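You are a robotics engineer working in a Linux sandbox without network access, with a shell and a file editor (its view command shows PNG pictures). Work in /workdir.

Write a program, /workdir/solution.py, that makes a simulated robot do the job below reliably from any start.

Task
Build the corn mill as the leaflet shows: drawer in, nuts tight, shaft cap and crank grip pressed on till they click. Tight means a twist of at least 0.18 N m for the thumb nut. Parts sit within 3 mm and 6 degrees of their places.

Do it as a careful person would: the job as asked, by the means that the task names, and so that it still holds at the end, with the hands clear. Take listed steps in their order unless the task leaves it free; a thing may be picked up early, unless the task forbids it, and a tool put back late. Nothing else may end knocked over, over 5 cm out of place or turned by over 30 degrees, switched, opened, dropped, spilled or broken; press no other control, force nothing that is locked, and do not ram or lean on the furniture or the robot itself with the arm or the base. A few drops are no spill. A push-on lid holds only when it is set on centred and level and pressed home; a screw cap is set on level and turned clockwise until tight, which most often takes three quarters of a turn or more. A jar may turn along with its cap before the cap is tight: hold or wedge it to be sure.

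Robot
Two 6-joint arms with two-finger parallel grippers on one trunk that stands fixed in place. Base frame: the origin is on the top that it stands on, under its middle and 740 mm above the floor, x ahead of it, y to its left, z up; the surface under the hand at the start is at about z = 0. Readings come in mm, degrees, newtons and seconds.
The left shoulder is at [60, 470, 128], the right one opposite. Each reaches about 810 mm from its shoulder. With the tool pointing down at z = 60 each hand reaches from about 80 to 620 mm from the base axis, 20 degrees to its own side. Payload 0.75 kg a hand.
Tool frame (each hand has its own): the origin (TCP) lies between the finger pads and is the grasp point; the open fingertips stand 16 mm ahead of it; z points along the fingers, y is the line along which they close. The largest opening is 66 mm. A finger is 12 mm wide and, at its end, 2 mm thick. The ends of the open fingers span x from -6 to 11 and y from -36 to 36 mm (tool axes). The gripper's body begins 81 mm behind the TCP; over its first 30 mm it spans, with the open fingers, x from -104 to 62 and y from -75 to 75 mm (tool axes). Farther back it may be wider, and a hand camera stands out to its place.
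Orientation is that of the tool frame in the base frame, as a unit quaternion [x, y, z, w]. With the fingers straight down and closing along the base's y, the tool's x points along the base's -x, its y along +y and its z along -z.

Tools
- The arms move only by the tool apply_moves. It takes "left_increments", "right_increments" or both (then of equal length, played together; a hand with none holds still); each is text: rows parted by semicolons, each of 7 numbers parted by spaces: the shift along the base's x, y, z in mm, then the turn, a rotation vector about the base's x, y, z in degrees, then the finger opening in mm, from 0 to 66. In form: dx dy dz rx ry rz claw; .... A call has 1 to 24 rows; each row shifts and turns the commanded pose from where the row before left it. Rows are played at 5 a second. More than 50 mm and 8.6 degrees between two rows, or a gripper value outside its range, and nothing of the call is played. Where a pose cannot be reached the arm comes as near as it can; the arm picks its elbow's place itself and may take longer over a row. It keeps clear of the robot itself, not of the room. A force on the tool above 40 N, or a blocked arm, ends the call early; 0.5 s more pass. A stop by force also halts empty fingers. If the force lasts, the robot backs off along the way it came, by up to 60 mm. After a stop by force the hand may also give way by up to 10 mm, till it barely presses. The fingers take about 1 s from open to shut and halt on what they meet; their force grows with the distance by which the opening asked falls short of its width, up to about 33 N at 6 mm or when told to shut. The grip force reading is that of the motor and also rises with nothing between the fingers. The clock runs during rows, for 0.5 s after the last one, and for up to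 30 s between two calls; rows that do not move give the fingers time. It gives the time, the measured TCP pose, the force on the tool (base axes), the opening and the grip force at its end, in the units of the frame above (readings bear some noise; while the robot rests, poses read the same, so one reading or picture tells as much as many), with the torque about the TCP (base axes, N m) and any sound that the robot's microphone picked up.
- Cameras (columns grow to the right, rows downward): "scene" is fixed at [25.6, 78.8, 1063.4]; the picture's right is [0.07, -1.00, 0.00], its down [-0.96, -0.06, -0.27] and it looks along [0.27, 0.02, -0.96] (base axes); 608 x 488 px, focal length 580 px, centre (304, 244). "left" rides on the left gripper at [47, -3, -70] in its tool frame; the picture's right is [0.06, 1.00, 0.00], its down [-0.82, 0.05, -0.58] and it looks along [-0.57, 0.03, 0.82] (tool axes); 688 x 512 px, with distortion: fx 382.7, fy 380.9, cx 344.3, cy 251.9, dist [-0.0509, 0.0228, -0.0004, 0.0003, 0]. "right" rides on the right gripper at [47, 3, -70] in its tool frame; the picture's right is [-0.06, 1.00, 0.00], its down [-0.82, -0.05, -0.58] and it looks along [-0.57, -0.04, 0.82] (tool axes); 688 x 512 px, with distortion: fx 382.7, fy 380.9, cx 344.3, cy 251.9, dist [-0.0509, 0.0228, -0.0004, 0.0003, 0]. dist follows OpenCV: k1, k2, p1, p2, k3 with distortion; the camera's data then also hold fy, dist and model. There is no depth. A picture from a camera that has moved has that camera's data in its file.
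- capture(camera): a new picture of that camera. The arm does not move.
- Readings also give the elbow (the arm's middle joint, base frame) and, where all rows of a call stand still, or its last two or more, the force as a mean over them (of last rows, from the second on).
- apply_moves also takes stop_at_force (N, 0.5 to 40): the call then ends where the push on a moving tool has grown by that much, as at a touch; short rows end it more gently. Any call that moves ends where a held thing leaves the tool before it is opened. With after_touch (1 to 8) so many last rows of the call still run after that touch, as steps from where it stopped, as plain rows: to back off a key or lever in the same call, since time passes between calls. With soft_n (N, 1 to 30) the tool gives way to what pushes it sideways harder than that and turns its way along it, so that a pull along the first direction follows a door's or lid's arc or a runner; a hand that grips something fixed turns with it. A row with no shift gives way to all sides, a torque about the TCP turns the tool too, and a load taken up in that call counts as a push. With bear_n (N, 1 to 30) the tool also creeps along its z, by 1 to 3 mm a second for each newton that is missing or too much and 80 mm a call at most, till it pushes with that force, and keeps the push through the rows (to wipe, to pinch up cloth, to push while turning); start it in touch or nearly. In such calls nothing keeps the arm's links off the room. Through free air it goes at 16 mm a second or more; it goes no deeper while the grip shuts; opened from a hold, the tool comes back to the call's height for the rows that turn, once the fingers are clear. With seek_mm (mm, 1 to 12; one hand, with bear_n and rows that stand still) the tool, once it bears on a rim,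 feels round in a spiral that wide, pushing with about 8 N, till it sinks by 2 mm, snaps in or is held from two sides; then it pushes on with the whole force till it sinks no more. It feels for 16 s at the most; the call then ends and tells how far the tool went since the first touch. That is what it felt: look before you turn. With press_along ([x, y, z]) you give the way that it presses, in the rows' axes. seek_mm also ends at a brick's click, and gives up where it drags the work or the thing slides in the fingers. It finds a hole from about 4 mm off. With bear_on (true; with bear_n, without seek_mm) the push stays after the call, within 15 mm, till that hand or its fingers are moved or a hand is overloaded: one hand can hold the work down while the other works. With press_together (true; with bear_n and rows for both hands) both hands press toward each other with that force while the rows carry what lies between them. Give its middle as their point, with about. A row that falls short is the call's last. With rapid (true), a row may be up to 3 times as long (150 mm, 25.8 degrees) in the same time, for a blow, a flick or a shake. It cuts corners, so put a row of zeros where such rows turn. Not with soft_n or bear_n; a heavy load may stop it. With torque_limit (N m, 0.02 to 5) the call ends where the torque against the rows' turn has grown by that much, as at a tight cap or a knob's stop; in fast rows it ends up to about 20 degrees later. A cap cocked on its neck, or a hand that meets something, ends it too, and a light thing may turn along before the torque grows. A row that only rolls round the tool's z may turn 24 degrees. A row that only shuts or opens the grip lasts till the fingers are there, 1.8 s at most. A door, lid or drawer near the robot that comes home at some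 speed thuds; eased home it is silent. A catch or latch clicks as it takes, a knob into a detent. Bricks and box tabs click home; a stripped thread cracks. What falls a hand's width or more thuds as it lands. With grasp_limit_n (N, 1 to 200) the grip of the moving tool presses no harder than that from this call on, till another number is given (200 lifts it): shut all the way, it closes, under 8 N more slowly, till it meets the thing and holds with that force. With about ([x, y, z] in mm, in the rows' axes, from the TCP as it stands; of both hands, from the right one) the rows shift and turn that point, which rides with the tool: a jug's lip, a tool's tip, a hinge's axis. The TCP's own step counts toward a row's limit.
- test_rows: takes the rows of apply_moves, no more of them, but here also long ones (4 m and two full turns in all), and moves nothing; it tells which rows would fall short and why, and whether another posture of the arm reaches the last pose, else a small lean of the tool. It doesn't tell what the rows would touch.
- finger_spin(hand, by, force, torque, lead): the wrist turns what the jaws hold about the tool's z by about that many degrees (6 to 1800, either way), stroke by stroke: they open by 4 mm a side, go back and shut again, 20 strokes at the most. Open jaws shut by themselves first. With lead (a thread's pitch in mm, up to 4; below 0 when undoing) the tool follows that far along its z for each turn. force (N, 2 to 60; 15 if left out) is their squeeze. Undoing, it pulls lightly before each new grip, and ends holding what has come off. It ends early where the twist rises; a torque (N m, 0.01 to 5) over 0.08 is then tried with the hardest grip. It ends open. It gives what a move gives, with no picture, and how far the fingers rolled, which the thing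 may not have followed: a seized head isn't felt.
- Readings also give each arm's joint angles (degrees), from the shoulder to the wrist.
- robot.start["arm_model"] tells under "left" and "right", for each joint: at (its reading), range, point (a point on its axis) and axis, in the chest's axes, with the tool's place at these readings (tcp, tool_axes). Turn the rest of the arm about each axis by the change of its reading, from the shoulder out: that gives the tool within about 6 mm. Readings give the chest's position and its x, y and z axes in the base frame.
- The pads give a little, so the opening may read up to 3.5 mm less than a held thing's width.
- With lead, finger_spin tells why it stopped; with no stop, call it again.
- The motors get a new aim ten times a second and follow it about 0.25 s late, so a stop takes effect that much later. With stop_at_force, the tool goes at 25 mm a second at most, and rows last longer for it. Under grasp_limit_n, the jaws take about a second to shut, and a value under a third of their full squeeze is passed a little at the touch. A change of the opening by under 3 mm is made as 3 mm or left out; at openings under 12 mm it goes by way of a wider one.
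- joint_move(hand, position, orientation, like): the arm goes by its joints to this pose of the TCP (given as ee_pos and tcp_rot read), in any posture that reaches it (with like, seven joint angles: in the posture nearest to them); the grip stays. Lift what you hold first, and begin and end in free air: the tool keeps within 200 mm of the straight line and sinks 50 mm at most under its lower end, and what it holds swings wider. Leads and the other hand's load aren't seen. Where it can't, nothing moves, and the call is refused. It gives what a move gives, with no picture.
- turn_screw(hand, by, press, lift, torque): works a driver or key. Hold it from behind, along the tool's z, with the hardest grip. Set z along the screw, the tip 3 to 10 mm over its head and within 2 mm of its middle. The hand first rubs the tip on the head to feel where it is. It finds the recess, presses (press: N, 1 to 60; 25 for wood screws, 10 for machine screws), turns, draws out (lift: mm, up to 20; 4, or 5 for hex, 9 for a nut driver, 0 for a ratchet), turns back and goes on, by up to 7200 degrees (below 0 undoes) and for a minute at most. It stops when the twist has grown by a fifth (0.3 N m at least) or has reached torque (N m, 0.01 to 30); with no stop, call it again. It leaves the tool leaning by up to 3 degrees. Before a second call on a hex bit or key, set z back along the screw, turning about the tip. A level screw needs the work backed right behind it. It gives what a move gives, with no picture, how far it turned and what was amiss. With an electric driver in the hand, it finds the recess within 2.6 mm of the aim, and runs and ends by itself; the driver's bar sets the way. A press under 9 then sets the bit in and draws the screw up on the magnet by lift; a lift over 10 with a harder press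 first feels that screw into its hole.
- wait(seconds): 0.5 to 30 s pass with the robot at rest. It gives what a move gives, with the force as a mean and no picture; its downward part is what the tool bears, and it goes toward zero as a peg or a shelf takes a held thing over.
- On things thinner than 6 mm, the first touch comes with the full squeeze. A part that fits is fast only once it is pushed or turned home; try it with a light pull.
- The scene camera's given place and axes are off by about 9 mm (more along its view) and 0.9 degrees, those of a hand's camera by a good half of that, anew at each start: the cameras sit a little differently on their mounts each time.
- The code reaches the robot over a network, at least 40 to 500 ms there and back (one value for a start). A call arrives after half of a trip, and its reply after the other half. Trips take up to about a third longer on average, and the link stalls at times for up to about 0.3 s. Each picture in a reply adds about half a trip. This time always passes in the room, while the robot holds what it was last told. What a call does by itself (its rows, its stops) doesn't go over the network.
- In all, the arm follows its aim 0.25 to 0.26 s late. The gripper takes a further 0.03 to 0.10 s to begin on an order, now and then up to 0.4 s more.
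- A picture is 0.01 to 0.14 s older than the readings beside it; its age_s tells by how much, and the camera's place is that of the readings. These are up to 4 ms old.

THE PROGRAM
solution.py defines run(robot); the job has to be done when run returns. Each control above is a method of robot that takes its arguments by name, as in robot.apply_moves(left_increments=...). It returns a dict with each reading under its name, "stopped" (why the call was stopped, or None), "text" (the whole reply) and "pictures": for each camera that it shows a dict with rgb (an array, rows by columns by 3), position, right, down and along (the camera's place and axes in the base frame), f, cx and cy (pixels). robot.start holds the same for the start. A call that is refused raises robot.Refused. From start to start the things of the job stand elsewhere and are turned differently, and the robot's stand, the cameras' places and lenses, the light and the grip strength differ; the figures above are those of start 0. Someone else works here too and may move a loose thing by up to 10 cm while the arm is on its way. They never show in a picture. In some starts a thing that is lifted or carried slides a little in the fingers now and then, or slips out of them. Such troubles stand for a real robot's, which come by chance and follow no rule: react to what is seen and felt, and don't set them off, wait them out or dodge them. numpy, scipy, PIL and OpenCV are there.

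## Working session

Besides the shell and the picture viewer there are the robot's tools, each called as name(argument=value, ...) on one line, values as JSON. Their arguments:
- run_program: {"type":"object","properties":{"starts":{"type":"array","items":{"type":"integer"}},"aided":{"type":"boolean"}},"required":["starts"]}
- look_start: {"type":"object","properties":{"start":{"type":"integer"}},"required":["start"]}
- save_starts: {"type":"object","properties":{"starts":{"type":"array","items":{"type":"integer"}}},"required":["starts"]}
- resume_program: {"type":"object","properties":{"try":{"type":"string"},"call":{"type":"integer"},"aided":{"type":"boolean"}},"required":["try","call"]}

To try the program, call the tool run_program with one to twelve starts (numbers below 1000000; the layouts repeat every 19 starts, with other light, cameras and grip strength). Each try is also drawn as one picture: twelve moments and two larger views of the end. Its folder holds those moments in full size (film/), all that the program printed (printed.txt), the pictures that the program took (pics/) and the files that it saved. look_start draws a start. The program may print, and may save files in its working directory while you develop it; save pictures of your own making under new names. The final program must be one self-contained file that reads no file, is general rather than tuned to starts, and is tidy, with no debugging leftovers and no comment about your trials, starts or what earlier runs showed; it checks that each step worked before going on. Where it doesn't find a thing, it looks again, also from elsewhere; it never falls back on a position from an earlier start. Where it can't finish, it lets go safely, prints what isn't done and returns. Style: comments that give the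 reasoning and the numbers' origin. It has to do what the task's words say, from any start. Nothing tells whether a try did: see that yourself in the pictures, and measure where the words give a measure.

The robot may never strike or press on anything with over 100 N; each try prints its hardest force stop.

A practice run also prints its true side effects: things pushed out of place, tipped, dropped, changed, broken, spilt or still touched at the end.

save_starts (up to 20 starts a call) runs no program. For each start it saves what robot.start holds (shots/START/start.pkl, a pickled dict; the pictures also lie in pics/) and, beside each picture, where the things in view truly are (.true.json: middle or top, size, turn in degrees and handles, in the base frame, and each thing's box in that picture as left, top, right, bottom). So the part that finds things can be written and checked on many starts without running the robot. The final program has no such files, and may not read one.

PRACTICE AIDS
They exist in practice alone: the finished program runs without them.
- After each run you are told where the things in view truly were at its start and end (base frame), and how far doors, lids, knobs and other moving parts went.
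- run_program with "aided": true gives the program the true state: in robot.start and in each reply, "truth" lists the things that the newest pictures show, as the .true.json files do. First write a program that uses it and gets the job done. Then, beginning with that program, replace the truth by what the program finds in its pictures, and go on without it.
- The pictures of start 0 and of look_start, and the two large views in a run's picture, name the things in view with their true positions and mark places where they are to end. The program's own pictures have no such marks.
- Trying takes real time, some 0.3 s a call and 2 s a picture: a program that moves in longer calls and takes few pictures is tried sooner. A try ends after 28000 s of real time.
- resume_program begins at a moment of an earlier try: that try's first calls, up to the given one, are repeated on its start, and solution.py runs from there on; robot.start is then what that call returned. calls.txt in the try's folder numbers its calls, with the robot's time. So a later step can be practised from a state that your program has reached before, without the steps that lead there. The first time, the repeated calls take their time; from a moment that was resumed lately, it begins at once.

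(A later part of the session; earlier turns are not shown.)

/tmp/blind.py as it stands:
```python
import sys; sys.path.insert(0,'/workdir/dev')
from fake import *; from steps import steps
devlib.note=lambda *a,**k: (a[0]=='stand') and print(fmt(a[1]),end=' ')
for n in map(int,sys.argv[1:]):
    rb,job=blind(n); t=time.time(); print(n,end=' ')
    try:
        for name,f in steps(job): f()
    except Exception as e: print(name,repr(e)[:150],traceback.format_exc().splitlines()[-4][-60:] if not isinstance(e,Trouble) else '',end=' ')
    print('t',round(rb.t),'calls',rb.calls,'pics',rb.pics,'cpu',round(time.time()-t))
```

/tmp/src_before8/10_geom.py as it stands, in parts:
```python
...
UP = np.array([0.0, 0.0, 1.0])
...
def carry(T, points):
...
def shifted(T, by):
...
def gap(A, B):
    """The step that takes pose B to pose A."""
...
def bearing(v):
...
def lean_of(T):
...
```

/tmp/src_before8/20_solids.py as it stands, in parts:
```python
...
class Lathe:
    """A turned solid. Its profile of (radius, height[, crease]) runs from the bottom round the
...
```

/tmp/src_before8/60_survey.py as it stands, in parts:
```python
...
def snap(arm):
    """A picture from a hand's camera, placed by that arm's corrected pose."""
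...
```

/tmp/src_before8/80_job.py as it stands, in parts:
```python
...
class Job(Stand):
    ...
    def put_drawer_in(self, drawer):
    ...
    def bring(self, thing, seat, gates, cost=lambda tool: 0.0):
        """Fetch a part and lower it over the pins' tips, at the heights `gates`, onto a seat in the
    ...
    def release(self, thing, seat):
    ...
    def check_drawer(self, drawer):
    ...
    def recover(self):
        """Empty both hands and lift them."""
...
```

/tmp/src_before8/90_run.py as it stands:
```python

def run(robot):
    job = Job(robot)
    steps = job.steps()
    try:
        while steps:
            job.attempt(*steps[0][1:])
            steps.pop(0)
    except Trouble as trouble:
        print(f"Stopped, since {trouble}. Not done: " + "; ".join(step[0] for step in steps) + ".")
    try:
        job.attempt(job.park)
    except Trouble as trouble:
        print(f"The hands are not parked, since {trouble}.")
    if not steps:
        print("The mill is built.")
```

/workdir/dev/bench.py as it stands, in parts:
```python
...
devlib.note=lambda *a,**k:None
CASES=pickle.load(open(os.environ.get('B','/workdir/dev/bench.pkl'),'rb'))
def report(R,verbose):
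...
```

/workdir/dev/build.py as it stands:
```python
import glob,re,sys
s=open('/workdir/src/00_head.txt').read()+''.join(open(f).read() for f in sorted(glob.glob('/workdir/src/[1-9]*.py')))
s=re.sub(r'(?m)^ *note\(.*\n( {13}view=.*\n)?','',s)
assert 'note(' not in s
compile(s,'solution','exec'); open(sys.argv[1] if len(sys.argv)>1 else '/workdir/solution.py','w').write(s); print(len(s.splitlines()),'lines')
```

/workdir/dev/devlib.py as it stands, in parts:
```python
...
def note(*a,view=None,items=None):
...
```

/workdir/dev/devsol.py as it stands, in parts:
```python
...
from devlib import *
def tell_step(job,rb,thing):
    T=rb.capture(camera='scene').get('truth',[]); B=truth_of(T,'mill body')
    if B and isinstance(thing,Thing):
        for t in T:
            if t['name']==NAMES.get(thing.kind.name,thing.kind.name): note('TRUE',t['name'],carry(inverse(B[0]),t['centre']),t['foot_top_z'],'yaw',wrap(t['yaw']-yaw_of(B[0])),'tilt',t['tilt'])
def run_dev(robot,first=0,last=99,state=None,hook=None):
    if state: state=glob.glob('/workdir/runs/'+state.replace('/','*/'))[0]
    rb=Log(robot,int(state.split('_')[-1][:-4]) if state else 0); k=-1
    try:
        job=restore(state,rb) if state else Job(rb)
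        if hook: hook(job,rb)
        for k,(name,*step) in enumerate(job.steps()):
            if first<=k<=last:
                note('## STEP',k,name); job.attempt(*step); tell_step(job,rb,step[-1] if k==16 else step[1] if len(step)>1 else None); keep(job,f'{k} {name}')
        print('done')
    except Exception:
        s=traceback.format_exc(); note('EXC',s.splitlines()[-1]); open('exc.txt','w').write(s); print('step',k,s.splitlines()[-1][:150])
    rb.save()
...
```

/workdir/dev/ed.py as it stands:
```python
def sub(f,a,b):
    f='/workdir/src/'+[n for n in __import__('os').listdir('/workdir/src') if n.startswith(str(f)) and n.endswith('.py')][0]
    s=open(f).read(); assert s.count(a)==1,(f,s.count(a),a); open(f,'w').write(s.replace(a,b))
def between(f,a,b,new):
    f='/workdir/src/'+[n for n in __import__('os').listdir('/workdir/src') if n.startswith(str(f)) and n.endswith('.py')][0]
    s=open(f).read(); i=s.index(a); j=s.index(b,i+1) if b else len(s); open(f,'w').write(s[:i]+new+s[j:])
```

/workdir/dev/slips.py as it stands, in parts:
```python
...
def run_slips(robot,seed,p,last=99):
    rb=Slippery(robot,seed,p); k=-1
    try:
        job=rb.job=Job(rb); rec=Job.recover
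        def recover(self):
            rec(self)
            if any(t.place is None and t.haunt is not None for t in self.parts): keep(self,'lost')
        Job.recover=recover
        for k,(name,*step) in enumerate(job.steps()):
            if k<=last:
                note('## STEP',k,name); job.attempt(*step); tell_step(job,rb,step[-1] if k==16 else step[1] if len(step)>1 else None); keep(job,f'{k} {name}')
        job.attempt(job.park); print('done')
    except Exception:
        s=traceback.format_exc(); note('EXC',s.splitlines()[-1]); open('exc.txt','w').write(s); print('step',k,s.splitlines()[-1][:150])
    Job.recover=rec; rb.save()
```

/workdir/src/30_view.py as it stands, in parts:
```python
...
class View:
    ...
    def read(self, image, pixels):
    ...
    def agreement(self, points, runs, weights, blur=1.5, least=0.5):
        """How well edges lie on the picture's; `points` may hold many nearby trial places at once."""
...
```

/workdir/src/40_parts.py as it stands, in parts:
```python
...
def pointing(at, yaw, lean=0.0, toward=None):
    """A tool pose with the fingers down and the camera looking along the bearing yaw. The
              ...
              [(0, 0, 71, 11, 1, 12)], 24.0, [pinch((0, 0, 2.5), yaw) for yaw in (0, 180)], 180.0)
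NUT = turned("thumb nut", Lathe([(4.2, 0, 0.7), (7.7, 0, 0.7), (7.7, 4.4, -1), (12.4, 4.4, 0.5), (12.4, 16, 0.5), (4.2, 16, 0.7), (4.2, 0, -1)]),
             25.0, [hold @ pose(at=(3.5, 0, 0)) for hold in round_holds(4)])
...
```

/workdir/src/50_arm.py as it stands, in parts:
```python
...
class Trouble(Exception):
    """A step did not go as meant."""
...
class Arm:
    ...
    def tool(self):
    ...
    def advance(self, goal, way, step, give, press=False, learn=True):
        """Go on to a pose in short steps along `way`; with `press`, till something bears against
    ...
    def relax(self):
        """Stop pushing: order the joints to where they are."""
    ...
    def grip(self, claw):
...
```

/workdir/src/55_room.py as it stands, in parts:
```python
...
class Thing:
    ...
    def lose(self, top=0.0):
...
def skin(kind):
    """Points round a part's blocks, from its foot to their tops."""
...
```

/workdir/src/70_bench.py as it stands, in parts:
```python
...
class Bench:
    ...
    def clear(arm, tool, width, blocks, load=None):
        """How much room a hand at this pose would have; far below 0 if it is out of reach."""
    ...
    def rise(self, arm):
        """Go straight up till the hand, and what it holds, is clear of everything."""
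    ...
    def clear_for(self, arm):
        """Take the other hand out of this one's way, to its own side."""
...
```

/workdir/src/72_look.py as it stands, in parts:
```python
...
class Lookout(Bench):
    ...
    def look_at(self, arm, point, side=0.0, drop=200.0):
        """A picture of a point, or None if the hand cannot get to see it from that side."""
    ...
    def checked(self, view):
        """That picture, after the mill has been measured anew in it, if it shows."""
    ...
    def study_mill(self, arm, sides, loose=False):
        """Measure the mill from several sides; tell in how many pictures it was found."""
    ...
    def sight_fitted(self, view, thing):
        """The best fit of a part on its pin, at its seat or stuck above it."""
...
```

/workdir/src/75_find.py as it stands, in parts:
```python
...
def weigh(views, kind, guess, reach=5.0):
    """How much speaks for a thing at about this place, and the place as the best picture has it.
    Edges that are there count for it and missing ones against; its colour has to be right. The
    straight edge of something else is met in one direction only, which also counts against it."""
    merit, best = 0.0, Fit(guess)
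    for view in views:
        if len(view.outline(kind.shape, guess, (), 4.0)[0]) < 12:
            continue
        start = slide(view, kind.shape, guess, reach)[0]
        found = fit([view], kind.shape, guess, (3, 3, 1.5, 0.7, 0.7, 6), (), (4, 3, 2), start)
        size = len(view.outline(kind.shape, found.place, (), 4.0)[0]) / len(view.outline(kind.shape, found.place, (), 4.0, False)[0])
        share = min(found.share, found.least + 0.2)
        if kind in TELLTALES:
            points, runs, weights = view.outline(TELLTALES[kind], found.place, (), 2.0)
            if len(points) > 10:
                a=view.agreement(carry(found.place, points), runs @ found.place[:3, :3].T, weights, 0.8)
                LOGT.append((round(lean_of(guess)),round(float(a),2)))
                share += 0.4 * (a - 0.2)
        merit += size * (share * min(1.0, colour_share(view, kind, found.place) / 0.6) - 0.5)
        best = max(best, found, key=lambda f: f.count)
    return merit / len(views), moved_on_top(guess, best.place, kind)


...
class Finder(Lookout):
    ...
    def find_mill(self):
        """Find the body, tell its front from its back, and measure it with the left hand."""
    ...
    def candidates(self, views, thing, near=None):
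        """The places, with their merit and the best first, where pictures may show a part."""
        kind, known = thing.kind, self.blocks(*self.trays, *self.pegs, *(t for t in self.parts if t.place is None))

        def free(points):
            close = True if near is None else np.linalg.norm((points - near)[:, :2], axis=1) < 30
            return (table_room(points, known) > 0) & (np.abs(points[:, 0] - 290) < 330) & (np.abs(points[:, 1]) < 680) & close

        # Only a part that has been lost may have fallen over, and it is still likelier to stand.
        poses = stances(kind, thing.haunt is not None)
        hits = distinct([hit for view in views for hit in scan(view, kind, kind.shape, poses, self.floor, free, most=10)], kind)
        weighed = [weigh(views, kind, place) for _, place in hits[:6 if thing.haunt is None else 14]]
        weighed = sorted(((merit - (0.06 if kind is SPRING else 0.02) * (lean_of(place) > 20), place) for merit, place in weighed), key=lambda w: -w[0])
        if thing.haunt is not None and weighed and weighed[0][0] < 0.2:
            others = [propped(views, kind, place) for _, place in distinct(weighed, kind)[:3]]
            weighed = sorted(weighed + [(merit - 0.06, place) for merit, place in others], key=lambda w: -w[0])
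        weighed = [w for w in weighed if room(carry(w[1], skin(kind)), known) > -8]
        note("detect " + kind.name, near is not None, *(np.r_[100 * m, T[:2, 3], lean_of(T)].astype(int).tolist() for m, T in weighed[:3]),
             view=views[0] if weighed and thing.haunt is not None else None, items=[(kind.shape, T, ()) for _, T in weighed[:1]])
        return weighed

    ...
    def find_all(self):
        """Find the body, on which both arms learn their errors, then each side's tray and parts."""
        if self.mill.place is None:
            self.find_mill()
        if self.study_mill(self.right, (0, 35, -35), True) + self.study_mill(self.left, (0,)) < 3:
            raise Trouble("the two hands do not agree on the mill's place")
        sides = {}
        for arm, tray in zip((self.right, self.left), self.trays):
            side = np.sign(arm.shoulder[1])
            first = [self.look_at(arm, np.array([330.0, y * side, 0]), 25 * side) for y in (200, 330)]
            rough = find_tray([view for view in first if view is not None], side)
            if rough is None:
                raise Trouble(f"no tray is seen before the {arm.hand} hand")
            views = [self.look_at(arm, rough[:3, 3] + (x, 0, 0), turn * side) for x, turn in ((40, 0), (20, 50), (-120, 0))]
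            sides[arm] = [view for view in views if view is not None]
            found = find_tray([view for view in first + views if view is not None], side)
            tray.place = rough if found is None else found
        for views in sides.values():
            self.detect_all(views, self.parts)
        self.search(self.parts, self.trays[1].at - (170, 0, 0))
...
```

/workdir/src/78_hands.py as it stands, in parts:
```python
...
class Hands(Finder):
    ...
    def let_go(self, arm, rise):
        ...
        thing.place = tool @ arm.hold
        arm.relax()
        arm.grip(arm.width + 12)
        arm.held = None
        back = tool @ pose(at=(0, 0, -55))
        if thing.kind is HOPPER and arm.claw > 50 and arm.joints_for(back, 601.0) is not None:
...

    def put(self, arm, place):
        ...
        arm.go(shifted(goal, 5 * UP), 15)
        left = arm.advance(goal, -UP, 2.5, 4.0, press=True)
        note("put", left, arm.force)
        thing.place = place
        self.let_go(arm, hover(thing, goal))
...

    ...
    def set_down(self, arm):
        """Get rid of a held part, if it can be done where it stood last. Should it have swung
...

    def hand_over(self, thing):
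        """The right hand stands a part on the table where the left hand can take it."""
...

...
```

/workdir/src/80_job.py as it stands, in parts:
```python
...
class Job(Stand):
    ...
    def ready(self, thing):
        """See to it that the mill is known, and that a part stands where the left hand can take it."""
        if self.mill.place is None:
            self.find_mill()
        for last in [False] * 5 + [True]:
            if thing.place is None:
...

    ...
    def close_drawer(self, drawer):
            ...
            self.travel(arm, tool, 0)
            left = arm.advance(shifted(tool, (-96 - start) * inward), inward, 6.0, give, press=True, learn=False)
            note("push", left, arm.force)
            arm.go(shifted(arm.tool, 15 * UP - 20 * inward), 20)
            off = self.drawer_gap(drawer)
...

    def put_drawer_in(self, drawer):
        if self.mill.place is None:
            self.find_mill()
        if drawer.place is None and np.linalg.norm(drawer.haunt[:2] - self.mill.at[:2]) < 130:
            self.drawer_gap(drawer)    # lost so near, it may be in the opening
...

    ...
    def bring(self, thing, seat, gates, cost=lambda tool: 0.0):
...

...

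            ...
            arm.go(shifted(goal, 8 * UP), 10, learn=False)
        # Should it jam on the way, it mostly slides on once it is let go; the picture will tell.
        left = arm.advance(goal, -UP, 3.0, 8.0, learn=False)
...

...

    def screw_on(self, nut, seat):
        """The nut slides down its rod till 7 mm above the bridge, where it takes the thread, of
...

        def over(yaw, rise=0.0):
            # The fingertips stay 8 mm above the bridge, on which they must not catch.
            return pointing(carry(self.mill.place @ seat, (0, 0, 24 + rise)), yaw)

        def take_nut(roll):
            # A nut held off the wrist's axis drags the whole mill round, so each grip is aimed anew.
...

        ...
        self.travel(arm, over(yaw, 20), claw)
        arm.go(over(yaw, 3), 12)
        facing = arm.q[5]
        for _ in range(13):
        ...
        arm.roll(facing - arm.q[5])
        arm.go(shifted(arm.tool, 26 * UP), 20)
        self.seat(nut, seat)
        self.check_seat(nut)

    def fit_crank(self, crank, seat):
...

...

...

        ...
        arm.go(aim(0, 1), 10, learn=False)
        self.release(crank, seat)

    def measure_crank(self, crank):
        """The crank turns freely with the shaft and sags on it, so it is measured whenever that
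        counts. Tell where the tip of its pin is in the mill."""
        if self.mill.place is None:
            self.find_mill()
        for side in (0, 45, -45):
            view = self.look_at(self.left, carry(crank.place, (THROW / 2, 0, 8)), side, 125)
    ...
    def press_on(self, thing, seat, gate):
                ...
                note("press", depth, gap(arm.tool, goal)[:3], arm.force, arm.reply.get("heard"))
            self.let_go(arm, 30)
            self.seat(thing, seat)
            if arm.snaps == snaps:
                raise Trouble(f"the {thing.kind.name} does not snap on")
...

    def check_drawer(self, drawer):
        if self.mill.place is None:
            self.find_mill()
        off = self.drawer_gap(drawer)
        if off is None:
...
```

```bash
cd /workdir && grep -n "STEP 9" -A32 runs/028_start50/notes.txt | cut -c1-170 | head -60; ls runs/028_start50/state_* runs/028_start51/state_*; cat dev/pool.py
```

```text
214:684 ## STEP 9 set the bridge on
215-689 sight bridge 1.00 217 [1.8 0.2 0.2 -0.0 -0.0 -0.2] 0.99
216-701 mill 0.99 73 [0.0 0.1 -0.0 -0.0 0.0 0.0]
217-701 held bridge 0.94 221 23.80 [0.0 -0.0 0.3 -0.1 -0.8 -0.1]
218-705 over [-0.4 -0.1 -0.3 -0.2 0.2 0.1]
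219-710 gate 216.00 [0.0 0.0] -0.42 [6.5 -13.2 1.9]
220-712 mill 0.97 60 [-0.1 -0.1 0.3 -0.0 0.0 0.0]
221-712 held bridge 0.93 212 23.80 [-0.2 0.0 0.2 -0.1 0.1 0.0]
222-713 over [0.3 0.4 -0.1 0.0 -0.0 -0.1]
223-718 gate 184.00 [0.0 0.0] -2.24 [2.3 -3.2 2.1]
224-722 seat 10.79 [-0.5 0.5 20.3]
225-726 mill 0.95 68 [-0.1 0.3 -0.4 0.0 0.0 -0.1]
226-726 fitted bridge 0.93 187 [-0.4 0.5 9.2 -0.2 -0.9 0.1]
227-728 mill 0.83 128 [0.1 -0.8 -0.1 -0.1 0.1 -0.1]
228-728 fitted bridge 0.89 125 [-0.1 -0.6 9.0 0.1 -0.5 0.3]
229-730 mill 0.95 170 [-0.1 -0.4 0.3 -0.1 0.0 -0.0]
230-730 fitted bridge 0.84 118 [0.3 0.2 9.1 0.3 -0.3 0.1]
231-732 mill 0.89 155 [-0.4 0.4 -0.2 0.1 0.0 -0.1]
232-732 fitted bridge 0.87 120 [-1.1 -0.1 10.5 -0.1 0.1 -0.1]
233-732 TROUBLE the bridge sticks above its seat
234-735 sight bridge 0.97 200 [-0.9 0.8 0.1 0.0 -0.2 0.2] 0.78
235-746 ## DROP bridge left [236.0 157.0 246.0] [229.0 162.0 189.0] tilt 10
236-746 TROUBLE the bridge slipped out of the left hand
237-746 == STATE lost 746 t 1381.40
238-751 detect bridge False [-2, 405, 28, 87] [-4, 405, 29, 89] [-10, 426, 33, 89]
239-757 detect bridge True
240-765 detect bridge False [-30, 550, -46, 89] [-31, 540, -46, 89] [-34, 551, -47, 90]
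241-769 detect bridge False [-4, -27, -44, 89] [-11, -4, -45, 89] [-12, 8, -45, 89]
242-774 detect bridge True [-38, -11, -77, 89]
243-778 detect bridge False [-8, 118, 389, 89]
244-787 detect bridge True
245-792 detect bridge False [-7, 239, 592, 89] [-7, 241, 602, 89] [-8, 239, 592, 91]
246-795 detect bridge True
runs/028_start50/state_143.pkl
runs/028_start50/state_162.pkl
runs/028_start50/state_165.pkl
runs/028_start50/state_229.pkl
runs/028_start50/state_265.pkl
runs/028_start50/state_378.pkl
runs/028_start50/state_396.pkl
runs/028_start50/state_472.pkl
runs/028_start50/state_489.pkl
runs/028_start50/state_542.pkl
runs/028_start50/state_57.pkl
runs/028_start50/state_600.pkl
runs/028_start50/state_616.pkl
runs/028_start50/state_684.pkl
runs/028_start50/state_746.pkl
runs/028_start51/state_1111.pkl
runs/028_start51/state_1161.pkl
runs/028_start51/state_1202.pkl
runs/028_start51/state_1348.pkl
runs/028_start51/state_146.pkl
runs/028_start51/state_147.pkl
runs/028_start51/state_1495.pkl
runs/028_start51/state_1648.pkl
runs/028_start51/state_1795.pkl
runs/028_start51/state_186.pkl
runs/028_start51/state_240.pkl
runs/028_start51/state_307.pkl
runs/028_start51/state_342.pkl
runs/028_start51/state_395.pkl
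runs/028_start51/state_432.pkl
runs/028_start51/state_485.pkl
runs/028_start51/state_52.pkl
runs/028_start51/state_534.pkl
runs/028_start51/state_551.pkl
runs/028_start51/state_612.pkl
runs/028_start51/state_667.pkl
runs/028_start51/state_681.pkl
runs/028_start51/state_776.pkl
runs/028_start51/state_794.pkl
runs/028_start51/state_947.pkl
"""close cases together with the far case before them"""
from bench import *
def judge2(c,kind,T):
    mid=carry(T,MID.get(kind.name,(0,0,kind.height/2))); best=(999,0,0)
    for t in c['truth']:
        tilt=t['tilt']; l=lean_of(T)
        if kind in TWO_ENDED: tilt,l=min(tilt,180-tilt),min(l,180-l)
        best=min(best,(np.linalg.norm(mid-t['centre']),l-tilt,tilt))
    return best
def two(k):
    c=CASES[k]; f=next((CASES[j] for j in range(k-1,max(k-4,-1),-1) if not CASES[j]['close'] and CASES[j]['run']==c['run'] and CASES[j]['name']==c['name'] and c['n']-CASES[j]['n']<22),None)
    if f is None or not c['found']: return None
    job,thing,views,near=setup(c)
    if job is None: return None
    far=setup(dict(f,state=c['state']))[2]; t0=time.time(); W=job.candidates(views+far,thing,near)
    c=dict(c,truth=c['truth']+f['truth'])
    ex=[]
    for m,T in W[:3]: LOGT.clear(); weigh(views+far,thing.kind,T); ex.append([a for l,a in LOGT])
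    return f"{k} {c['run'][-2:]} {c['n']} {c['name']} {'T' if c['truth'] else '-'} "+' '.join(f'{100*m:.0f}:d{j[0]:.0f}/{j[1]:.0f}'+('' if c['truth'] else f'L{lean_of(T):.0f}') for m,T in W[:3] for j in [judge2(c,thing.kind,T)])+f" tilt {[t['tilt'] for t in c['truth']][:2]} {ex}"
if __name__=='__main__':
    ks=[k for k,c in enumerate(CASES) if c['close'] and (len(sys.argv)<2 or c['name'] in sys.argv[1:])]
    with mp.Pool(2) as p: print('\n'.join(sorted((r for r in p.map(two,ks,1) if r),key=lambda r:r.split()[3:5])))
```

```bash
cd /workdir && cp -r src /tmp/src_before9 && cat > /tmp/e1.py <<'EOF'
import sys; sys.path.insert(0,'/workdir/dev')
from ed import *
sub(75,"LOGT=[]\n","")
sub(75,"""                a=view.agreement(carry(found.place, points), runs @ found.place[:3, :3].T, weights, 0.8)
                LOGT.append((round(lean_of(guess)),round(float(a),2)))
                share += 0.4 * (a - 0.2)
""","""                share += 0.4 * (view.agreement(carry(found.place, points), runs @ found.place[:3, :3].T, weights, 0.8) - 0.2)
""")
sub(75,"(merit - (0.06 if kind is SPRING else 0.02) * (lean_of(place) > 20), place)","(merit - 0.02 * (lean_of(place) > 20), place)")
sub(75,"""        if self.mill.place is None:
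            self.find_mill()
        if self.study_mill(self.right""","""        if self.study_mill(self.right""")
sub(75,'''"""Find the body, on which both arms learn their errors, then each side's tray and parts."""''','''"""Let both arms learn their errors on the body, then find each side's tray and parts."""''')
sub(79,"""        if self.mill.place is None:
            self.find_mill()
""","")
sub(78,"""        left = arm.advance(goal, -UP, 2.5, 4.0, press=True)
        note("put", left, arm.force)
""","""        arm.advance(goal, -UP, 2.5, 4.0, press=True)
        note("put", gap(arm.tool, goal)[2], arm.force)
""")
sub(78,"""    def hand_over(self, thing):""",'''    def lower(self, arm):
        """The last resort: bring a held part straight down till it bears on something, and let go."""
        foot = carry(arm.tool @ arm.hold, skin(arm.held.kind))[:, 2].min()
        arm.advance(shifted(arm.tool, -foot * UP), -UP, 4.0, 5.0, press=True)
        self.let_go(arm, 40)

    def hand_over(self, thing):''')
sub(80,'''        """See to it that the mill is known, and that a part stands where the left hand can take it."""
        if self.mill.place is None:
            self.find_mill()
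''','''        """See to it that a part stands where the left hand can take it."""
''')
sub(80,"""            left = arm.advance(shifted(tool, (-96 - start) * inward), inward, 6.0, give, press=True, learn=False)
            note("push", left, arm.force)
""","""            arm.advance(shifted(tool, (-96 - start) * inward), inward, 6.0, give, press=True, learn=False)
            note("push", arm.force)
""")
sub(80,"""    def put_drawer_in(self, drawer):
        if self.mill.place is None:
            self.find_mill()
""","""    def put_drawer_in(self, drawer):
""")
between(80,"        # Should it jam on the way","    def screw_on",'''        # A hole that bears against one side of its pin may catch on a step of it.
        for probe in PROBES[1:7]:
            left = arm.advance(shifted(goal, probe), -UP, 3.0, 8.0, learn=False)
            note("seat", left, probe[:2], arm.force)
            if left < 5:
                break
            arm.go(shifted(goal, (left + 4) * UP), 10, learn=False)
        return seat

    def height_on_pin(self, thing, seat, share=0.33):
        """How far a part is seen above a seat; None if it is not on that pin. One picture that shows
        it down there is enough; what seems amiss in one is looked at from other sides."""
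        arm, height = self.left, None
        self.seat(thing, seat)
        for side in (None, 0, 50, -50):
            view = snap(arm) if side is None else self.look_at(arm, thing.at + thing.kind.height * UP / 2, side, 150)
            if view is None:
                continue
            found = self.sight_fitted(self.checked(view), thing)
            if found.share > share and found.count > 8:
                height = found.place[2, 3] - thing.at[2]
                if height < 3.6:
                    return 0.0
        if height is None:
            thing.lose()
        else:
            self.seat(thing, shifted(seat, height * UP))
        return height

    def check_seat(self, thing, seat):
        if self.height_on_pin(thing, seat) != 0:
            raise Trouble(f"the {thing.kind.name} is not seen on its seat")

    def stack(self, thing, seat, gates, fall=0.0, cost=lambda tool: 0.0):
        """Set a part on. Where the hand cannot follow it right down, it slides the last `fall` mm."""
        lost_there = thing.place is None and np.linalg.norm(thing.haunt[:2] - (self.mill.place @ seat)[:2, 3]) < 25
        if (lost_there or thing.fitted) and self.height_on_pin(thing, seat, 0.5 if lost_there else 0.33) == 0:
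            return
        seat = shifted(self.bring(thing, shifted(seat, fall * UP), gates, cost), -fall * UP)
        self.let_go(self.left, 30)
        self.check_seat(thing, seat)

''')
sub(80,"""        if self.mill.place is None:
            self.find_mill()

        def over(yaw, rise=0.0):
            # The fingertips stay 8 mm above the bridge, on which they must not catch.
            return pointing(carry(self.mill.place @ seat, (0, 0, 24 + rise)), yaw)
""","""
        def over(yaw, rise=0.0):
            # The fingertips stay 9 mm above the bridge, on which they must not catch.
            return pointing(carry(self.mill.place @ seat, (0, 0, 25 + rise)), yaw)
""")
sub(80,"""            arm.relax()
            arm.grip(claw)

        def holds_twist""","""            # A joint that has last moved down sinks on as the wrist spins; one that has risen stays.
            arm.relax()
            arm.grip(claw)
            arm.go(over(bearing(-arm.tool[:3, 0]), 5), 12, learn=False)

        def holds_twist""")
sub(80,"""        arm.go(over(yaw, 3), 12)
        facing""","""        arm.go(over(yaw, 10), 12)
        facing""")
sub(80,"""        arm.go(shifted(arm.tool, 26 * UP), 20)
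        self.seat(nut, seat)
        self.check_seat(nut)
""","""        arm.go(shifted(arm.tool, 20 * UP), 20)
        self.check_seat(nut, seat)
""")
sub(80,"""        self.release(crank, seat)
""","""        self.let_go(arm, 30)
        self.check_seat(crank, seat)
""")
sub(80,'''counts. Tell where the tip of its pin is in the mill."""
        if self.mill.place is None:
            self.find_mill()
''','''counts. Tell where the tip of its pin is in the mill."""
''')
sub(80,"""    def check_drawer(self, drawer):
        if self.mill.place is None:
            self.find_mill()
""","""    def check_drawer(self, drawer):
""")
between(80,"    def recover(self):",None,'''    def recover(self):
        """Empty both hands, lift them, and see to it that the mill's place is known."""
        for arm in self.arms:
            if arm.held is not None:
                self.set_down(arm)
            self.rise(arm)
        if self.mill.place is None:
            self.find_mill()

    def attempt(self, step, *arguments):
        for last in [False] * 5 + [True]:
            try:
                self.recover()
                return step(*arguments)
            except Trouble as trouble:
                note("TROUBLE", trouble)
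                if last:
                    raise

    def park(self):
        """Leave both hands empty and well clear of the mill; tell whether that could be done."""
        for empty in (self.set_down, self.lower, self.lower):
            with contextlib.suppress(Trouble):
                for arm in self.arms:
                    if arm.held is not None:
                        empty(arm)
                for arm in self.arms:
                    self.clear_for(arm)
                return True
        return False
''')
open('/workdir/src/90_run.py','w').write('''

def run(robot):
    job = Job(robot)
    steps = job.steps()
    try:
        while steps:
            job.attempt(*steps[0][1:])
            steps.pop(0)
        print("The mill is built.")
    except Trouble as trouble:
        print(f"Stopped, since {trouble}. Not done: " + "; ".join(step[0] for step in steps) + ".")
    finally:
        if not job.park():
            print("The hands could not be parked.")
''')
EOF
python3 /tmp/e1.py; head -12 src/10_geom.py; grep -n "release\|check_seat" src/*.py
```

```text
import functools
import itertools

import cv2
import numpy as np
from scipy.spatial.transform import Rotation

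# ------------------------------------------------------------------------------------------ poses
# Lengths are in mm and angles in degrees. A pose is a 4 x 4 matrix.

UP = np.array([0.0, 0.0, 1.0])

src/80_job.py:214:    def check_seat(self, thing, seat):
src/80_job.py:225:        self.check_seat(thing, seat)
src/80_job.py:284:        self.check_seat(nut, seat)
src/80_job.py:314:        self.check_seat(crank, seat)
```

```bash
cd /workdir && sed -i 's/^import functools/import contextlib\nimport functools/' src/10_geom.py && sed -i 's/job.attempt(job.park); print/job.park(); print/' dev/slips.py && python3 - <<'EOF'
s=open('/workdir/dev/pool.py').read()
s=s.replace("""    ex=[]
    for m,T in W[:3]: LOGT.clear(); weigh(views+far,thing.kind,T); ex.append([a for l,a in LOGT])
""","").replace(" {ex}","")
open('/workdir/dev/pool.py','w').write(s)
EOF
python3 dev/build.py /tmp/built.py && cat > solution.py <<'EOF'
import sys,os; sys.path.insert(0,'/workdir/dev')
from devsol import *
def hook(job,rb):
    for a in job.arms: a.misses=[]
def run(robot):
    run_dev(robot,9,11,'028_start50/state_684.pkl',hook)
EOF
cat dev/blind.py | head -50
```

```text
2471 lines
import sys; sys.path.insert(0,'/workdir/dev')
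from fake import *
devlib.note=lambda *a,**k: (a[0]=='stand') and len(a)>2 and print('>'.join(fmt(x) for x in a[1:]).replace('.0',''),end=' ')
for n in map(int,sys.argv[1:]):
    rb,job=blind(n); t=time.time(); print(n,end=' ')
    try:
        for name,f,*a in job.steps()[1:int(os.environ.get('N',99))]: f(*a)
    except Exception as e: print(name,repr(e)[:150],traceback.format_exc().splitlines()[-4:-1] if not isinstance(e,Trouble) else '',end=' ')
    print('t',round(rb.t),'calls',rb.calls,'pics',rb.pics,'cpu',round(time.time()-t),flush=True)
```

resume_program(try="028_start50", call=684, aided=true)

```text
start 50: the program ran to its end; ended at 1902 s after 390 calls; force stops 0; side effects: none; picture: runs/029_start50/film.png
truly, at the start (base frame, mm): mill body middle [368.0, 143.0, 92.0], turned 175.0 degrees; meal drawer middle [429.0, 430.0, 29.0], turned -90.0 degrees; burr spring middle [265.0, -145.0, 11.0], turned -86.0 degrees; burr shaft middle [475.0, -131.0, 67.0], turned -86.0 degrees; ring burr middle [479.0, -193.0, 24.0], turned -86.0 degrees; hopper middle [285.0, 435.0, 36.0], turned -90.0 degrees; brass pillar middle [346.0, -75.0, 43.0], turned -86.0 degrees; brass pillar middle [405.0, -71.0, 43.0], turned -86.0 degrees; mill bridge middle [420.0, 320.0, 10.0], turned -90.0 degrees; shaft collar middle [470.0, -66.0, 15.0], turned -86.0 degrees; crank middle [372.0, -204.0, 16.0], turned -86.0 degrees; thumb nut middle [330.0, -141.0, 12.0], turned -86.0 degrees; thumb nut middle [395.0, -136.0, 12.0], turned -86.0 degrees; crank grip middle [271.0, -80.0, 23.0], turned -86.0 degrees; shaft cap middle [275.0, 330.0, 13.0], turned -90.0 degrees; mill burr tray middle [375.0, -138.0, 10.0], turned -86.0 degrees
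truly, at the end (base frame, mm): mill body middle [231.0, 159.0, 92.0], turned -166.0 degrees; meal drawer middle [226.0, 181.0, 38.0], turned -166.0 degrees; burr shaft middle [230.0, 162.0, 153.0], turned -33.0 degrees; ring burr middle [230.0, 163.0, 96.0], turned -3.0 degrees; hopper middle [230.0, 163.0, 118.0], turned -46.0 degrees; brass pillar middle [287.0, 176.0, 115.0], turned -158.0 degrees; brass pillar middle [173.0, 149.0, 115.0], turned 36.0 degrees; mill bridge middle [230.0, 162.0, 160.0], turned -77.0 degrees; shaft collar middle [470.0, -66.0, 15.0], turned -86.0 degrees; crank middle [372.0, -204.0, 16.0], turned -86.0 degrees; thumb nut middle [286.0, 176.0, 174.0], turned -160.0 degrees; thumb nut middle [174.0, 148.0, 174.0], turned 36.0 degrees; crank grip middle [271.0, -80.0, 23.0], turned -86.0 degrees; dishcloth middle [322.0, -471.0, 18.0], its own corners [[313.0, -383.0, 3.0], [255.0, -506.0, 1.0], [365.0, -566.0, 1.0], [408.0, -357.0, 1.0]], 29% lying open; mill drawer tray middle [370.0, 390.0, 6.0], turned -90.0 degrees; mill burr tray middle [375.0, -138.0, 10.0], turned -86.0 degrees
done
```

```bash
cd /workdir && grep -v " mill \| held " runs/029_start50/notes.txt | cut -c1-150 | head -70
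```

```text
684 ## STEP 9 set the bridge on
689 sight bridge 0.99 216 [1.4 0.6 0.1 0.0 0.0 -0.2] 0.99
706 over [0.2 -0.1 0.8 -0.2 -0.0 0.0]
711 gate 216.00 [0.0 0.0] -1.03 [-0.5 0.6 1.0]
720 over [-0.4 0.7 -1.0 0.2 0.1 0.1]
725 gate 184.00 [0.0 0.0] -0.11 [0.3 -2.3 3.6]
731 seat 0.27 [0.0 0.0] [-0.1 0.2 3.0]
735 fitted bridge 0.99 185 [-0.0 -0.5 -1.4 0.3 -0.5 0.0]
736 == STATE 9 set the bridge on 736 t 1356.20
736 ## STEP 10 tighten the first nut
740 sight thumb nut 0.90 95 [0.9 -0.9 -0.5 0.0 0.0 0.0] 0.89
757 put 0.80 [-0.1 1.4 13.2]
764 sight thumb nut 0.90 80 [1.9 -0.8 -0.2 0.0 0.0 -0.0] 0.42
781 over [-0.1 0.1 -1.1 0.0 0.2 -0.2]
786 gate 184.00 [0.0 0.0] 6.13 [-1.3 -1.5 17.8]
793 over [0.0 -0.4 -0.7 -0.0 0.1 0.0]
797 gate 184.00 [0.0 0.0] -0.18 [-0.2 -1.5 5.5]
798 seat -1.48 [0.0 0.0] [0.9 -2.7 6.1]
802 fitted thumb nut 0.92 82 [0.2 0.0 -0.6 -0.2 0.3 0.0]
811 aim [-0.3 0.2 1.2 0.6 -0.5 -0.0] [234.0 152.1] -167.14
813 stroke -165.50 False 23.80
821 aim [0.0 0.5 0.1 0.1 -0.2 -0.0] [233.6 152.4] -167.47
823 stroke -165.70 False 23.80
830 aim [0.4 -0.2 -0.6 -0.1 0.1 -0.0] [233.3 152.6] -167.78
832 stroke -165.40 False 23.80
840 aim [0.1 0.2 0.4 0.1 0.1 0.0] [233.4 152.9] -167.88
842 stroke -165.60 False 23.80
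849 aim [0.1 -0.0 -1.1 -0.1 0.1 -0.0] [233.2 152.9] -168.09
851 stroke -166.00 False 23.80
861 aim [0.3 0.2 0.2 -0.1 -0.2 0.0] [233.5 153.0] -167.94
863 stroke -165.80 False 23.80
871 aim [-0.1 -0.5 -0.3 -0.1 0.1 -0.0] [232.3 153.4] -169.08
873 stopped stopped in row 13 (left hand): the torque grew by the amount asked; the commanded pose is now the measured one 22.30 [1.2 3.4 5.6]
873 stroke -68.90 True 22.30
884 aim [0.0 0.2 -0.1 -0.1 0.0 -0.0] [232.4 154.1] -168.97
888 tight [30.0 32.0 39.0] 24.80
894 fitted thumb nut 0.99 89 [0.1 0.2 -1.2 0.0 0.3 0.0]
895 TRUE thumb nut [-37.0 314.5 12.0] [4.0, 20.0] yaw 82.00 tilt 0
895 TRUE thumb nut [57.4 -1.0 174.0] [166.0, 182.0] yaw -158.00 tilt 0
895 == STATE 10 tighten the first nut 895 t 1615.00
895 ## STEP 11 tighten the second nut
898 sight thumb nut 0.91 93 [0.7 -0.2 -0.4 0.0 0.0 0.0] 0.93
913 put 0.53 [-1.3 -2.0 11.4]
920 sight thumb nut 0.89 79 [2.5 -1.3 -0.1 -0.0 0.0 0.0] 0.53
937 over [0.2 -0.4 -1.6 -0.1 0.2 -0.2]
941 gate 184.00 [0.0 0.0] 6.73 [1.5 -2.7 15.7]
950 over [0.3 0.3 -0.8 0.1 -0.1 -0.0]
956 gate 184.00 [0.0 0.0] -2.32 [0.9 1.0 5.8]
957 seat -1.34 [0.0 0.0] [1.5 -1.5 9.0]
961 fitted thumb nut 0.92 79 [0.1 -0.3 -0.0 0.4 -0.0 0.0]
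972 aim [-0.2 -0.5 0.0 0.2 -0.0 -0.0] [232.6 154.2] -169.01
974 stroke -166.00 False 23.90
985 aim [-0.4 2.0 1.0 0.3 -0.2 -0.0] [232.2 154.0] -168.89
987 stroke -165.70 False 23.80
998 aim [-1.2 0.1 -1.9 0.5 0.1 -0.0] [232.7 154.6] -168.86
1000 stroke -165.90 False 23.80
1011 aim [0.0 1.0 -0.9 0.3 -0.0 -0.0] [233.2 155.3] -168.25
1013 stroke -165.60 False 23.80
1021 aim [0.3 -0.2 -0.8 -0.3 0.2 -0.0] [233.6 156.1] -167.32
1023 stroke -165.90 False 23.80
1032 aim [-0.2 0.1 0.1 0.0 -0.0 0.0] [233.8 156.1] -167.37
1034 stroke -166.20 False 23.80
1045 aim [-0.4 0.2 0.0 -0.0 -0.1 0.0] [233.7 156.4] -167.05
1047 stopped stopped in row 12 (left hand): the torque grew by the amount asked; the commanded pose is now the measured one 24.20 [3.2 -2.7 0.8]
1047 stroke -66.40 True 24.20
1058 aim [-0.7 -0.4 -0.3 -0.0 -0.0 -0.0] [233.6 156.5] -167.06
1067 tight [12.0 11.0 8.0 5.0 8.0 19.0 25.0 34.0] 23.80
1073 fitted thumb nut 0.94 76 [0.3 0.5 -1.2 -0.3 0.5 0.0]
1074 TRUE thumb nut [-57.5 -0.2 174.0] [166.0, 182.0] yaw 6.00 tilt 0
1074 TRUE thumb nut [58.0 -0.1 174.0] [166.0, 182.0] yaw -158.00 tilt 0
```

```bash
cd /workdir && sed -n '/^757 put/,/^802/p;/^913 put/,/^961/p' runs/029_start50/notes.txt | cut -c1-150; for r in runs/026_start5[68] runs/026_start60 runs/028_start*; do echo -n "$r: "; awk '/STEP/{s=$4} /gate/{printf "%s:%s ", s, ($(NF-3)>2?"X":".")}' $r/notes.txt; echo; done
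```

```text
757 put 0.80 [-0.1 1.4 13.2]
764 sight thumb nut 0.90 80 [1.9 -0.8 -0.2 0.0 0.0 -0.0] 0.42
775 mill 0.93 178 [0.2 -0.0 -0.2 0.1 0.0 0.0]
775 held thumb nut 0.95 75 24.50 [-0.1 0.1 0.4 0.0 0.3 -0.0]
781 over [-0.1 0.1 -1.1 0.0 0.2 -0.2]
786 gate 184.00 [0.0 0.0] 6.13 [-1.3 -1.5 17.8]
788 mill 0.95 176 [0.3 -0.0 -0.2 0.0 0.0 -0.0]
788 held thumb nut 0.93 72 24.00 [-1.1 0.1 0.1 -0.1 0.6 -0.0]
793 over [0.0 -0.4 -0.7 -0.0 0.1 0.0]
797 gate 184.00 [0.0 0.0] -0.18 [-0.2 -1.5 5.5]
798 seat -1.48 [0.0 0.0] [0.9 -2.7 6.1]
802 mill 0.94 170 [-0.1 0.1 -0.5 -0.0 0.0 -0.0]
913 put 0.53 [-1.3 -2.0 11.4]
920 sight thumb nut 0.89 79 [2.5 -1.3 -0.1 -0.0 0.0 0.0] 0.53
930 mill 0.93 169 [-1.9 2.0 0.3 0.0 -0.2 -1.7]
930 held thumb nut 0.90 68 23.80 [-0.9 0.2 0.0 0.0 0.2 -0.0]
937 over [0.2 -0.4 -1.6 -0.1 0.2 -0.2]
941 gate 184.00 [0.0 0.0] 6.73 [1.5 -2.7 15.7]
943 mill 0.94 170 [-2.1 2.0 -0.3 0.0 -0.2 -1.6]
943 held thumb nut 0.91 70 23.90 [-0.3 0.0 0.1 0.0 -0.5 -0.0]
950 over [0.3 0.3 -0.8 0.1 -0.1 -0.0]
956 gate 184.00 [0.0 0.0] -2.32 [0.9 1.0 5.8]
957 seat -1.34 [0.0 0.0] [1.5 -1.5 9.0]
961 mill 0.91 157 [-1.4 1.7 -0.1 0.0 -0.2 -1.5]
runs/026_start56: 3:. 4:X 4:. 5:. 5:. 6:. 6:. 7:. 8:. 9:. 9:. 10:. 11:. 12:. 13:. 14:. 15:. 
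runs/026_start58: 3:X 3:. 4:. 5:. 5:. 6:. 6:. 7:. 8:. 9:. 9:X 9:. 10:. 11:. 12:. 13:. 14:. 15:. 
runs/026_start60: 3:. 4:. 5:. 5:. 6:. 6:X 6:. 7:. 8:. 9:. 9:. 10:. 11:. 12:. 13:. 14:. 15:. 
runs/028_start49: 3:X 3:. 4:X 4:X 4:. 5:. 5:. 6:. 6:X 6:. 7:. 8:. 9:. 9:. 10:. 11:. 12:. 13:X 13:. 14:. 
runs/028_start50: 3:. 4:. 5:. 5:. 6:. 6:. 7:. 8:. 9:. 9:. 
runs/028_start51: 3:. 4:X 4:. 5:. 5:. 6:. 6:. 7:. 8:. 9:. 9:. 9:. 9:. 10:. 11:. 12:. 
runs/028_start52: 3:. 4:. 5:. 5:. 6:. 6:X 6:. 7:. 8:. 9:. 9:. 10:. 
runs/028_start53: 3:. 4:X 4:. 5:. 5:. 6:. 6:X 6:. 7:. 8:. 9:. 9:X 9:. 10:. 11:. 12:. 13:. 14:. 15:. 
runs/028_start54: 
```

```bash
cd /workdir && ls runs/029_start50/dbg | grep held_thumb; S=420 C=4 python3 dev/dbg.py 029_start50 held_thumb
```

```text
0752_008_held_thumb_nut.jpg
0775_011_held_thumb_nut.jpg
0788_013_held_thumb_nut.jpg
0909_027_held_thumb_nut.jpg
0930_030_held_thumb_nut.jpg
0943_032_held_thumb_nut.jpg
6 (840, 1680, 3)
```

View /tmp/a.png

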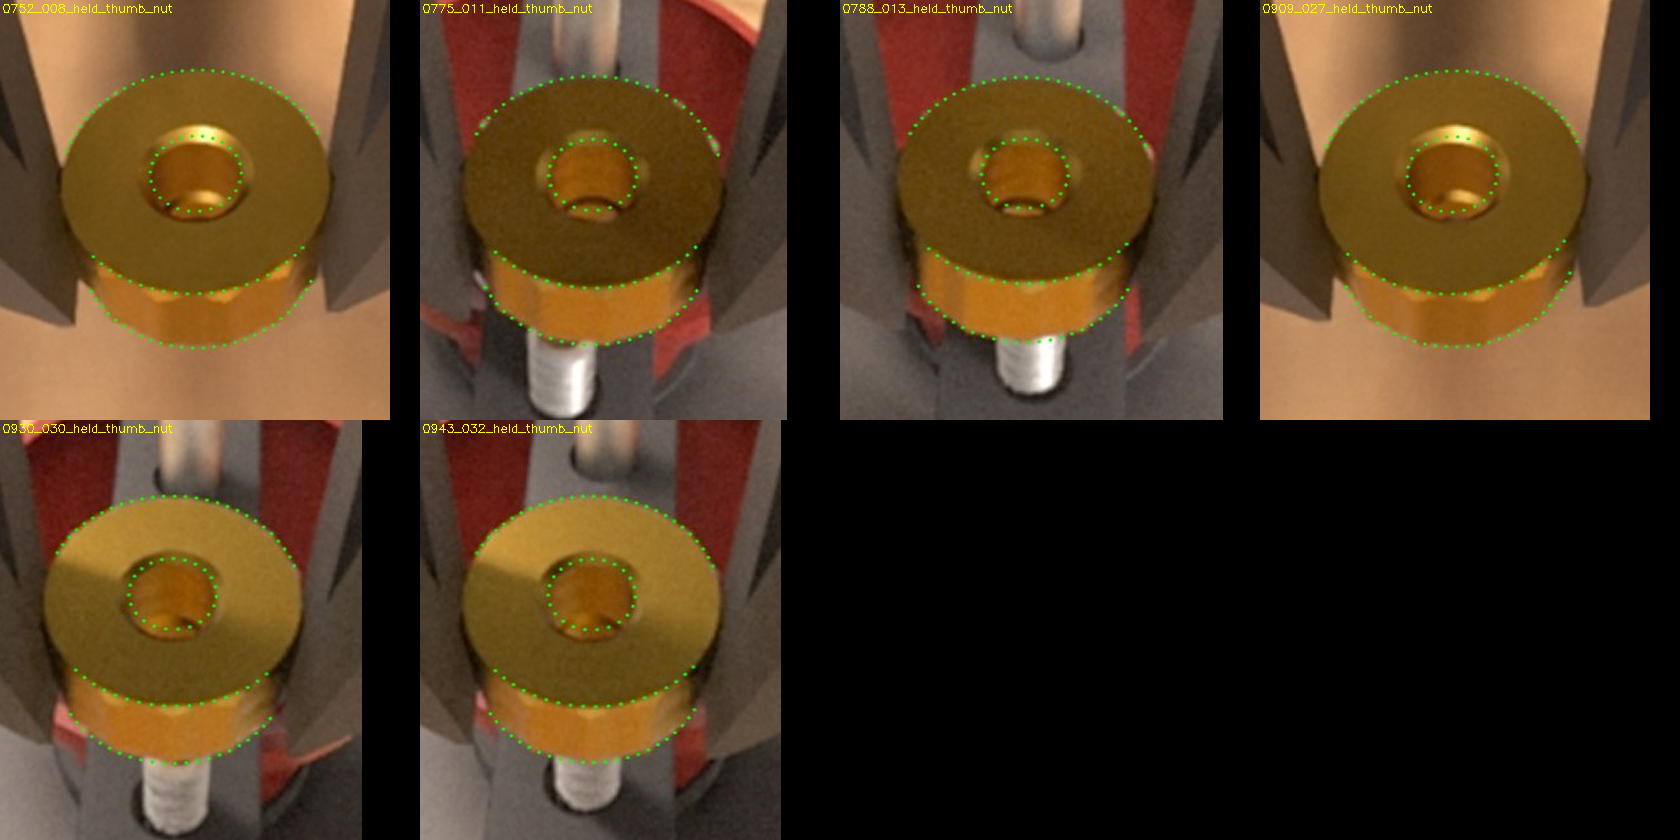

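```bash
cd /workdir && python3 - <<'EOF'
import sys; sys.path.insert(0,'/workdir/dev')
from ed import *
sub(40,"Lathe([(4.2, 0, 0.7), (7.7, 0, 0.7), (7.7, 4.4, -1), (12.4, 4.4, 0.5), (12.4, 16, 0.5), (4.2, 16, 0.7), (4.2, 0, -1)])","Lathe([(5, 0, 0.7), (7.7, 0, 0.7), (7.7, 4.4, -1), (12.4, 4.4, 0.5), (12.4, 16, 0.5), (5, 16, 0.7), (5, 0, -1)])")
EOF
cd dev && (OMP_NUM_THREADS=1 timeout 550 python3 blind.py 0 2 4 6 8 10 12 14 16 18 > /tmp/b0.txt 2>&1 & OMP_NUM_THREADS=1 timeout 550 python3 blind.py 1 3 5 7 9 11 13 15 17 > /tmp/b1.txt 2>&1; wait); cat /tmp/b0.txt /tmp/b1.txt | cut -c1-220
```

```text
0 [337.1 118]>[145.1 70] [201.4 84.1]>[145.4 76.1] [145.3 76.1]>[137.3 108.1] t 1041 calls 635 pics 81 cpu 24
2 [348.1 131.4]>[268.1 163.4] t 1024 calls 608 pics 77 cpu 22
4 [435.9 -8.4]>[115.9 103.6] [351 21.4]>[263 45.4]>[119 109.4] [263 45.4]>[119 109.4] [135.1 102.3]>[119.1 110.3] t 1110 calls 658 pics 83 cpu 25
6 [314.1 129.3]>[266.1 161.3] t 974 calls 585 pics 75 cpu 22
8 [304.5 11.6]>[128.5 107.6] [181.6 78.7]>[125.6 110.7] t 1022 calls 614 pics 79 cpu 23
10 [352 -7.4]>[144 80.6] [223.4 47]>[143.4 87] t 1040 calls 624 pics 79 cpu 20
12 [368.3 146]>[168.3 90] [233.6 108.3]>[169.6 92.3] [175.4 93.7]>[191.4 125.7] t 1072 calls 644 pics 81 cpu 25
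14 [435.1 99]>[163.1 179] [301.1 138.4]>[165.1 178.4] t 1080 calls 639 pics 79 cpu 25
16 [358.9 119.9]>[262.9 167.9] t 1024 calls 612 pics 77 cpu 22
18 [336.9 130]>[184.9 90] [201.5 94.4]>[193.5 126.4] t 1033 calls 623 pics 79 cpu 23
1 [378.7 29.1]>[154.7 85.1]>[106.7 157.1] [243.1 63]>[163.1 79]>[107.1 159] [164.8 78.6]>[100.8 158.6] t 1092 calls 644 pics 81 cpu 24
3 [362.5 110.4]>[242.5 150.4] t 1036 calls 621 pics 77 cpu 23
5 [393.3 109.9]>[233.3 101.9] [253.6 103]>[237.6 103] [237.5 103]>[213.5 135] t 1065 calls 638 pics 81 cpu 24
7 [334.3 56.5]>[182.3 64.5]>[118.3 96.5] [194.6 63.8]>[122.6 95.8] t 1022 calls 618 pics 79 cpu 25
9 [352.8 50]>[120.8 106] [216.8 82.8]>[120.8 106.8] t 1018 calls 618 pics 79 cpu 23
11 [373.5 151.6]>[237.5 143.6] t 1038 calls 615 pics 77 cpu 25
13 [400.3 123.5]>[256.3 155.5] t 1026 calls 615 pics 77 cpu 22
15 [351.9 161.1]>[143.9 177.1] [212.3 171.9]>[148.3 179.9] t 1089 calls 638 pics 79 cpu 23
17 [355 -13.6]>[291 74.4] [291.1 74.3]>[147.1 90.3] t 1023 calls 619 pics 79 cpu 21
```

```bash
cd /workdir && cat > solution.py <<'EOF'
import sys,os; sys.path.insert(0,'/workdir/dev')
from devsol import *
def run(robot):
    run_dev(robot)
EOF
python3 - <<'EOF'
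s=open('/workdir/dev/devsol.py').read()
s=s.replace("""def tell_step(job,rb,thing):
""","""def tell_step(job,rb,thing):
    if 'truth' not in rb.start: return
""")
s=s.replace("        print('done')\n","        print('done' if last<99 or job.park() else 'not parked')\n")
open('/workdir/dev/devsol.py','w').write(s)
EOF
df -h /workdir | tail -1; du -sh runs
```

```text
/dev/vda        252G  8.6G   73G  11% /
6.8G	runs
```

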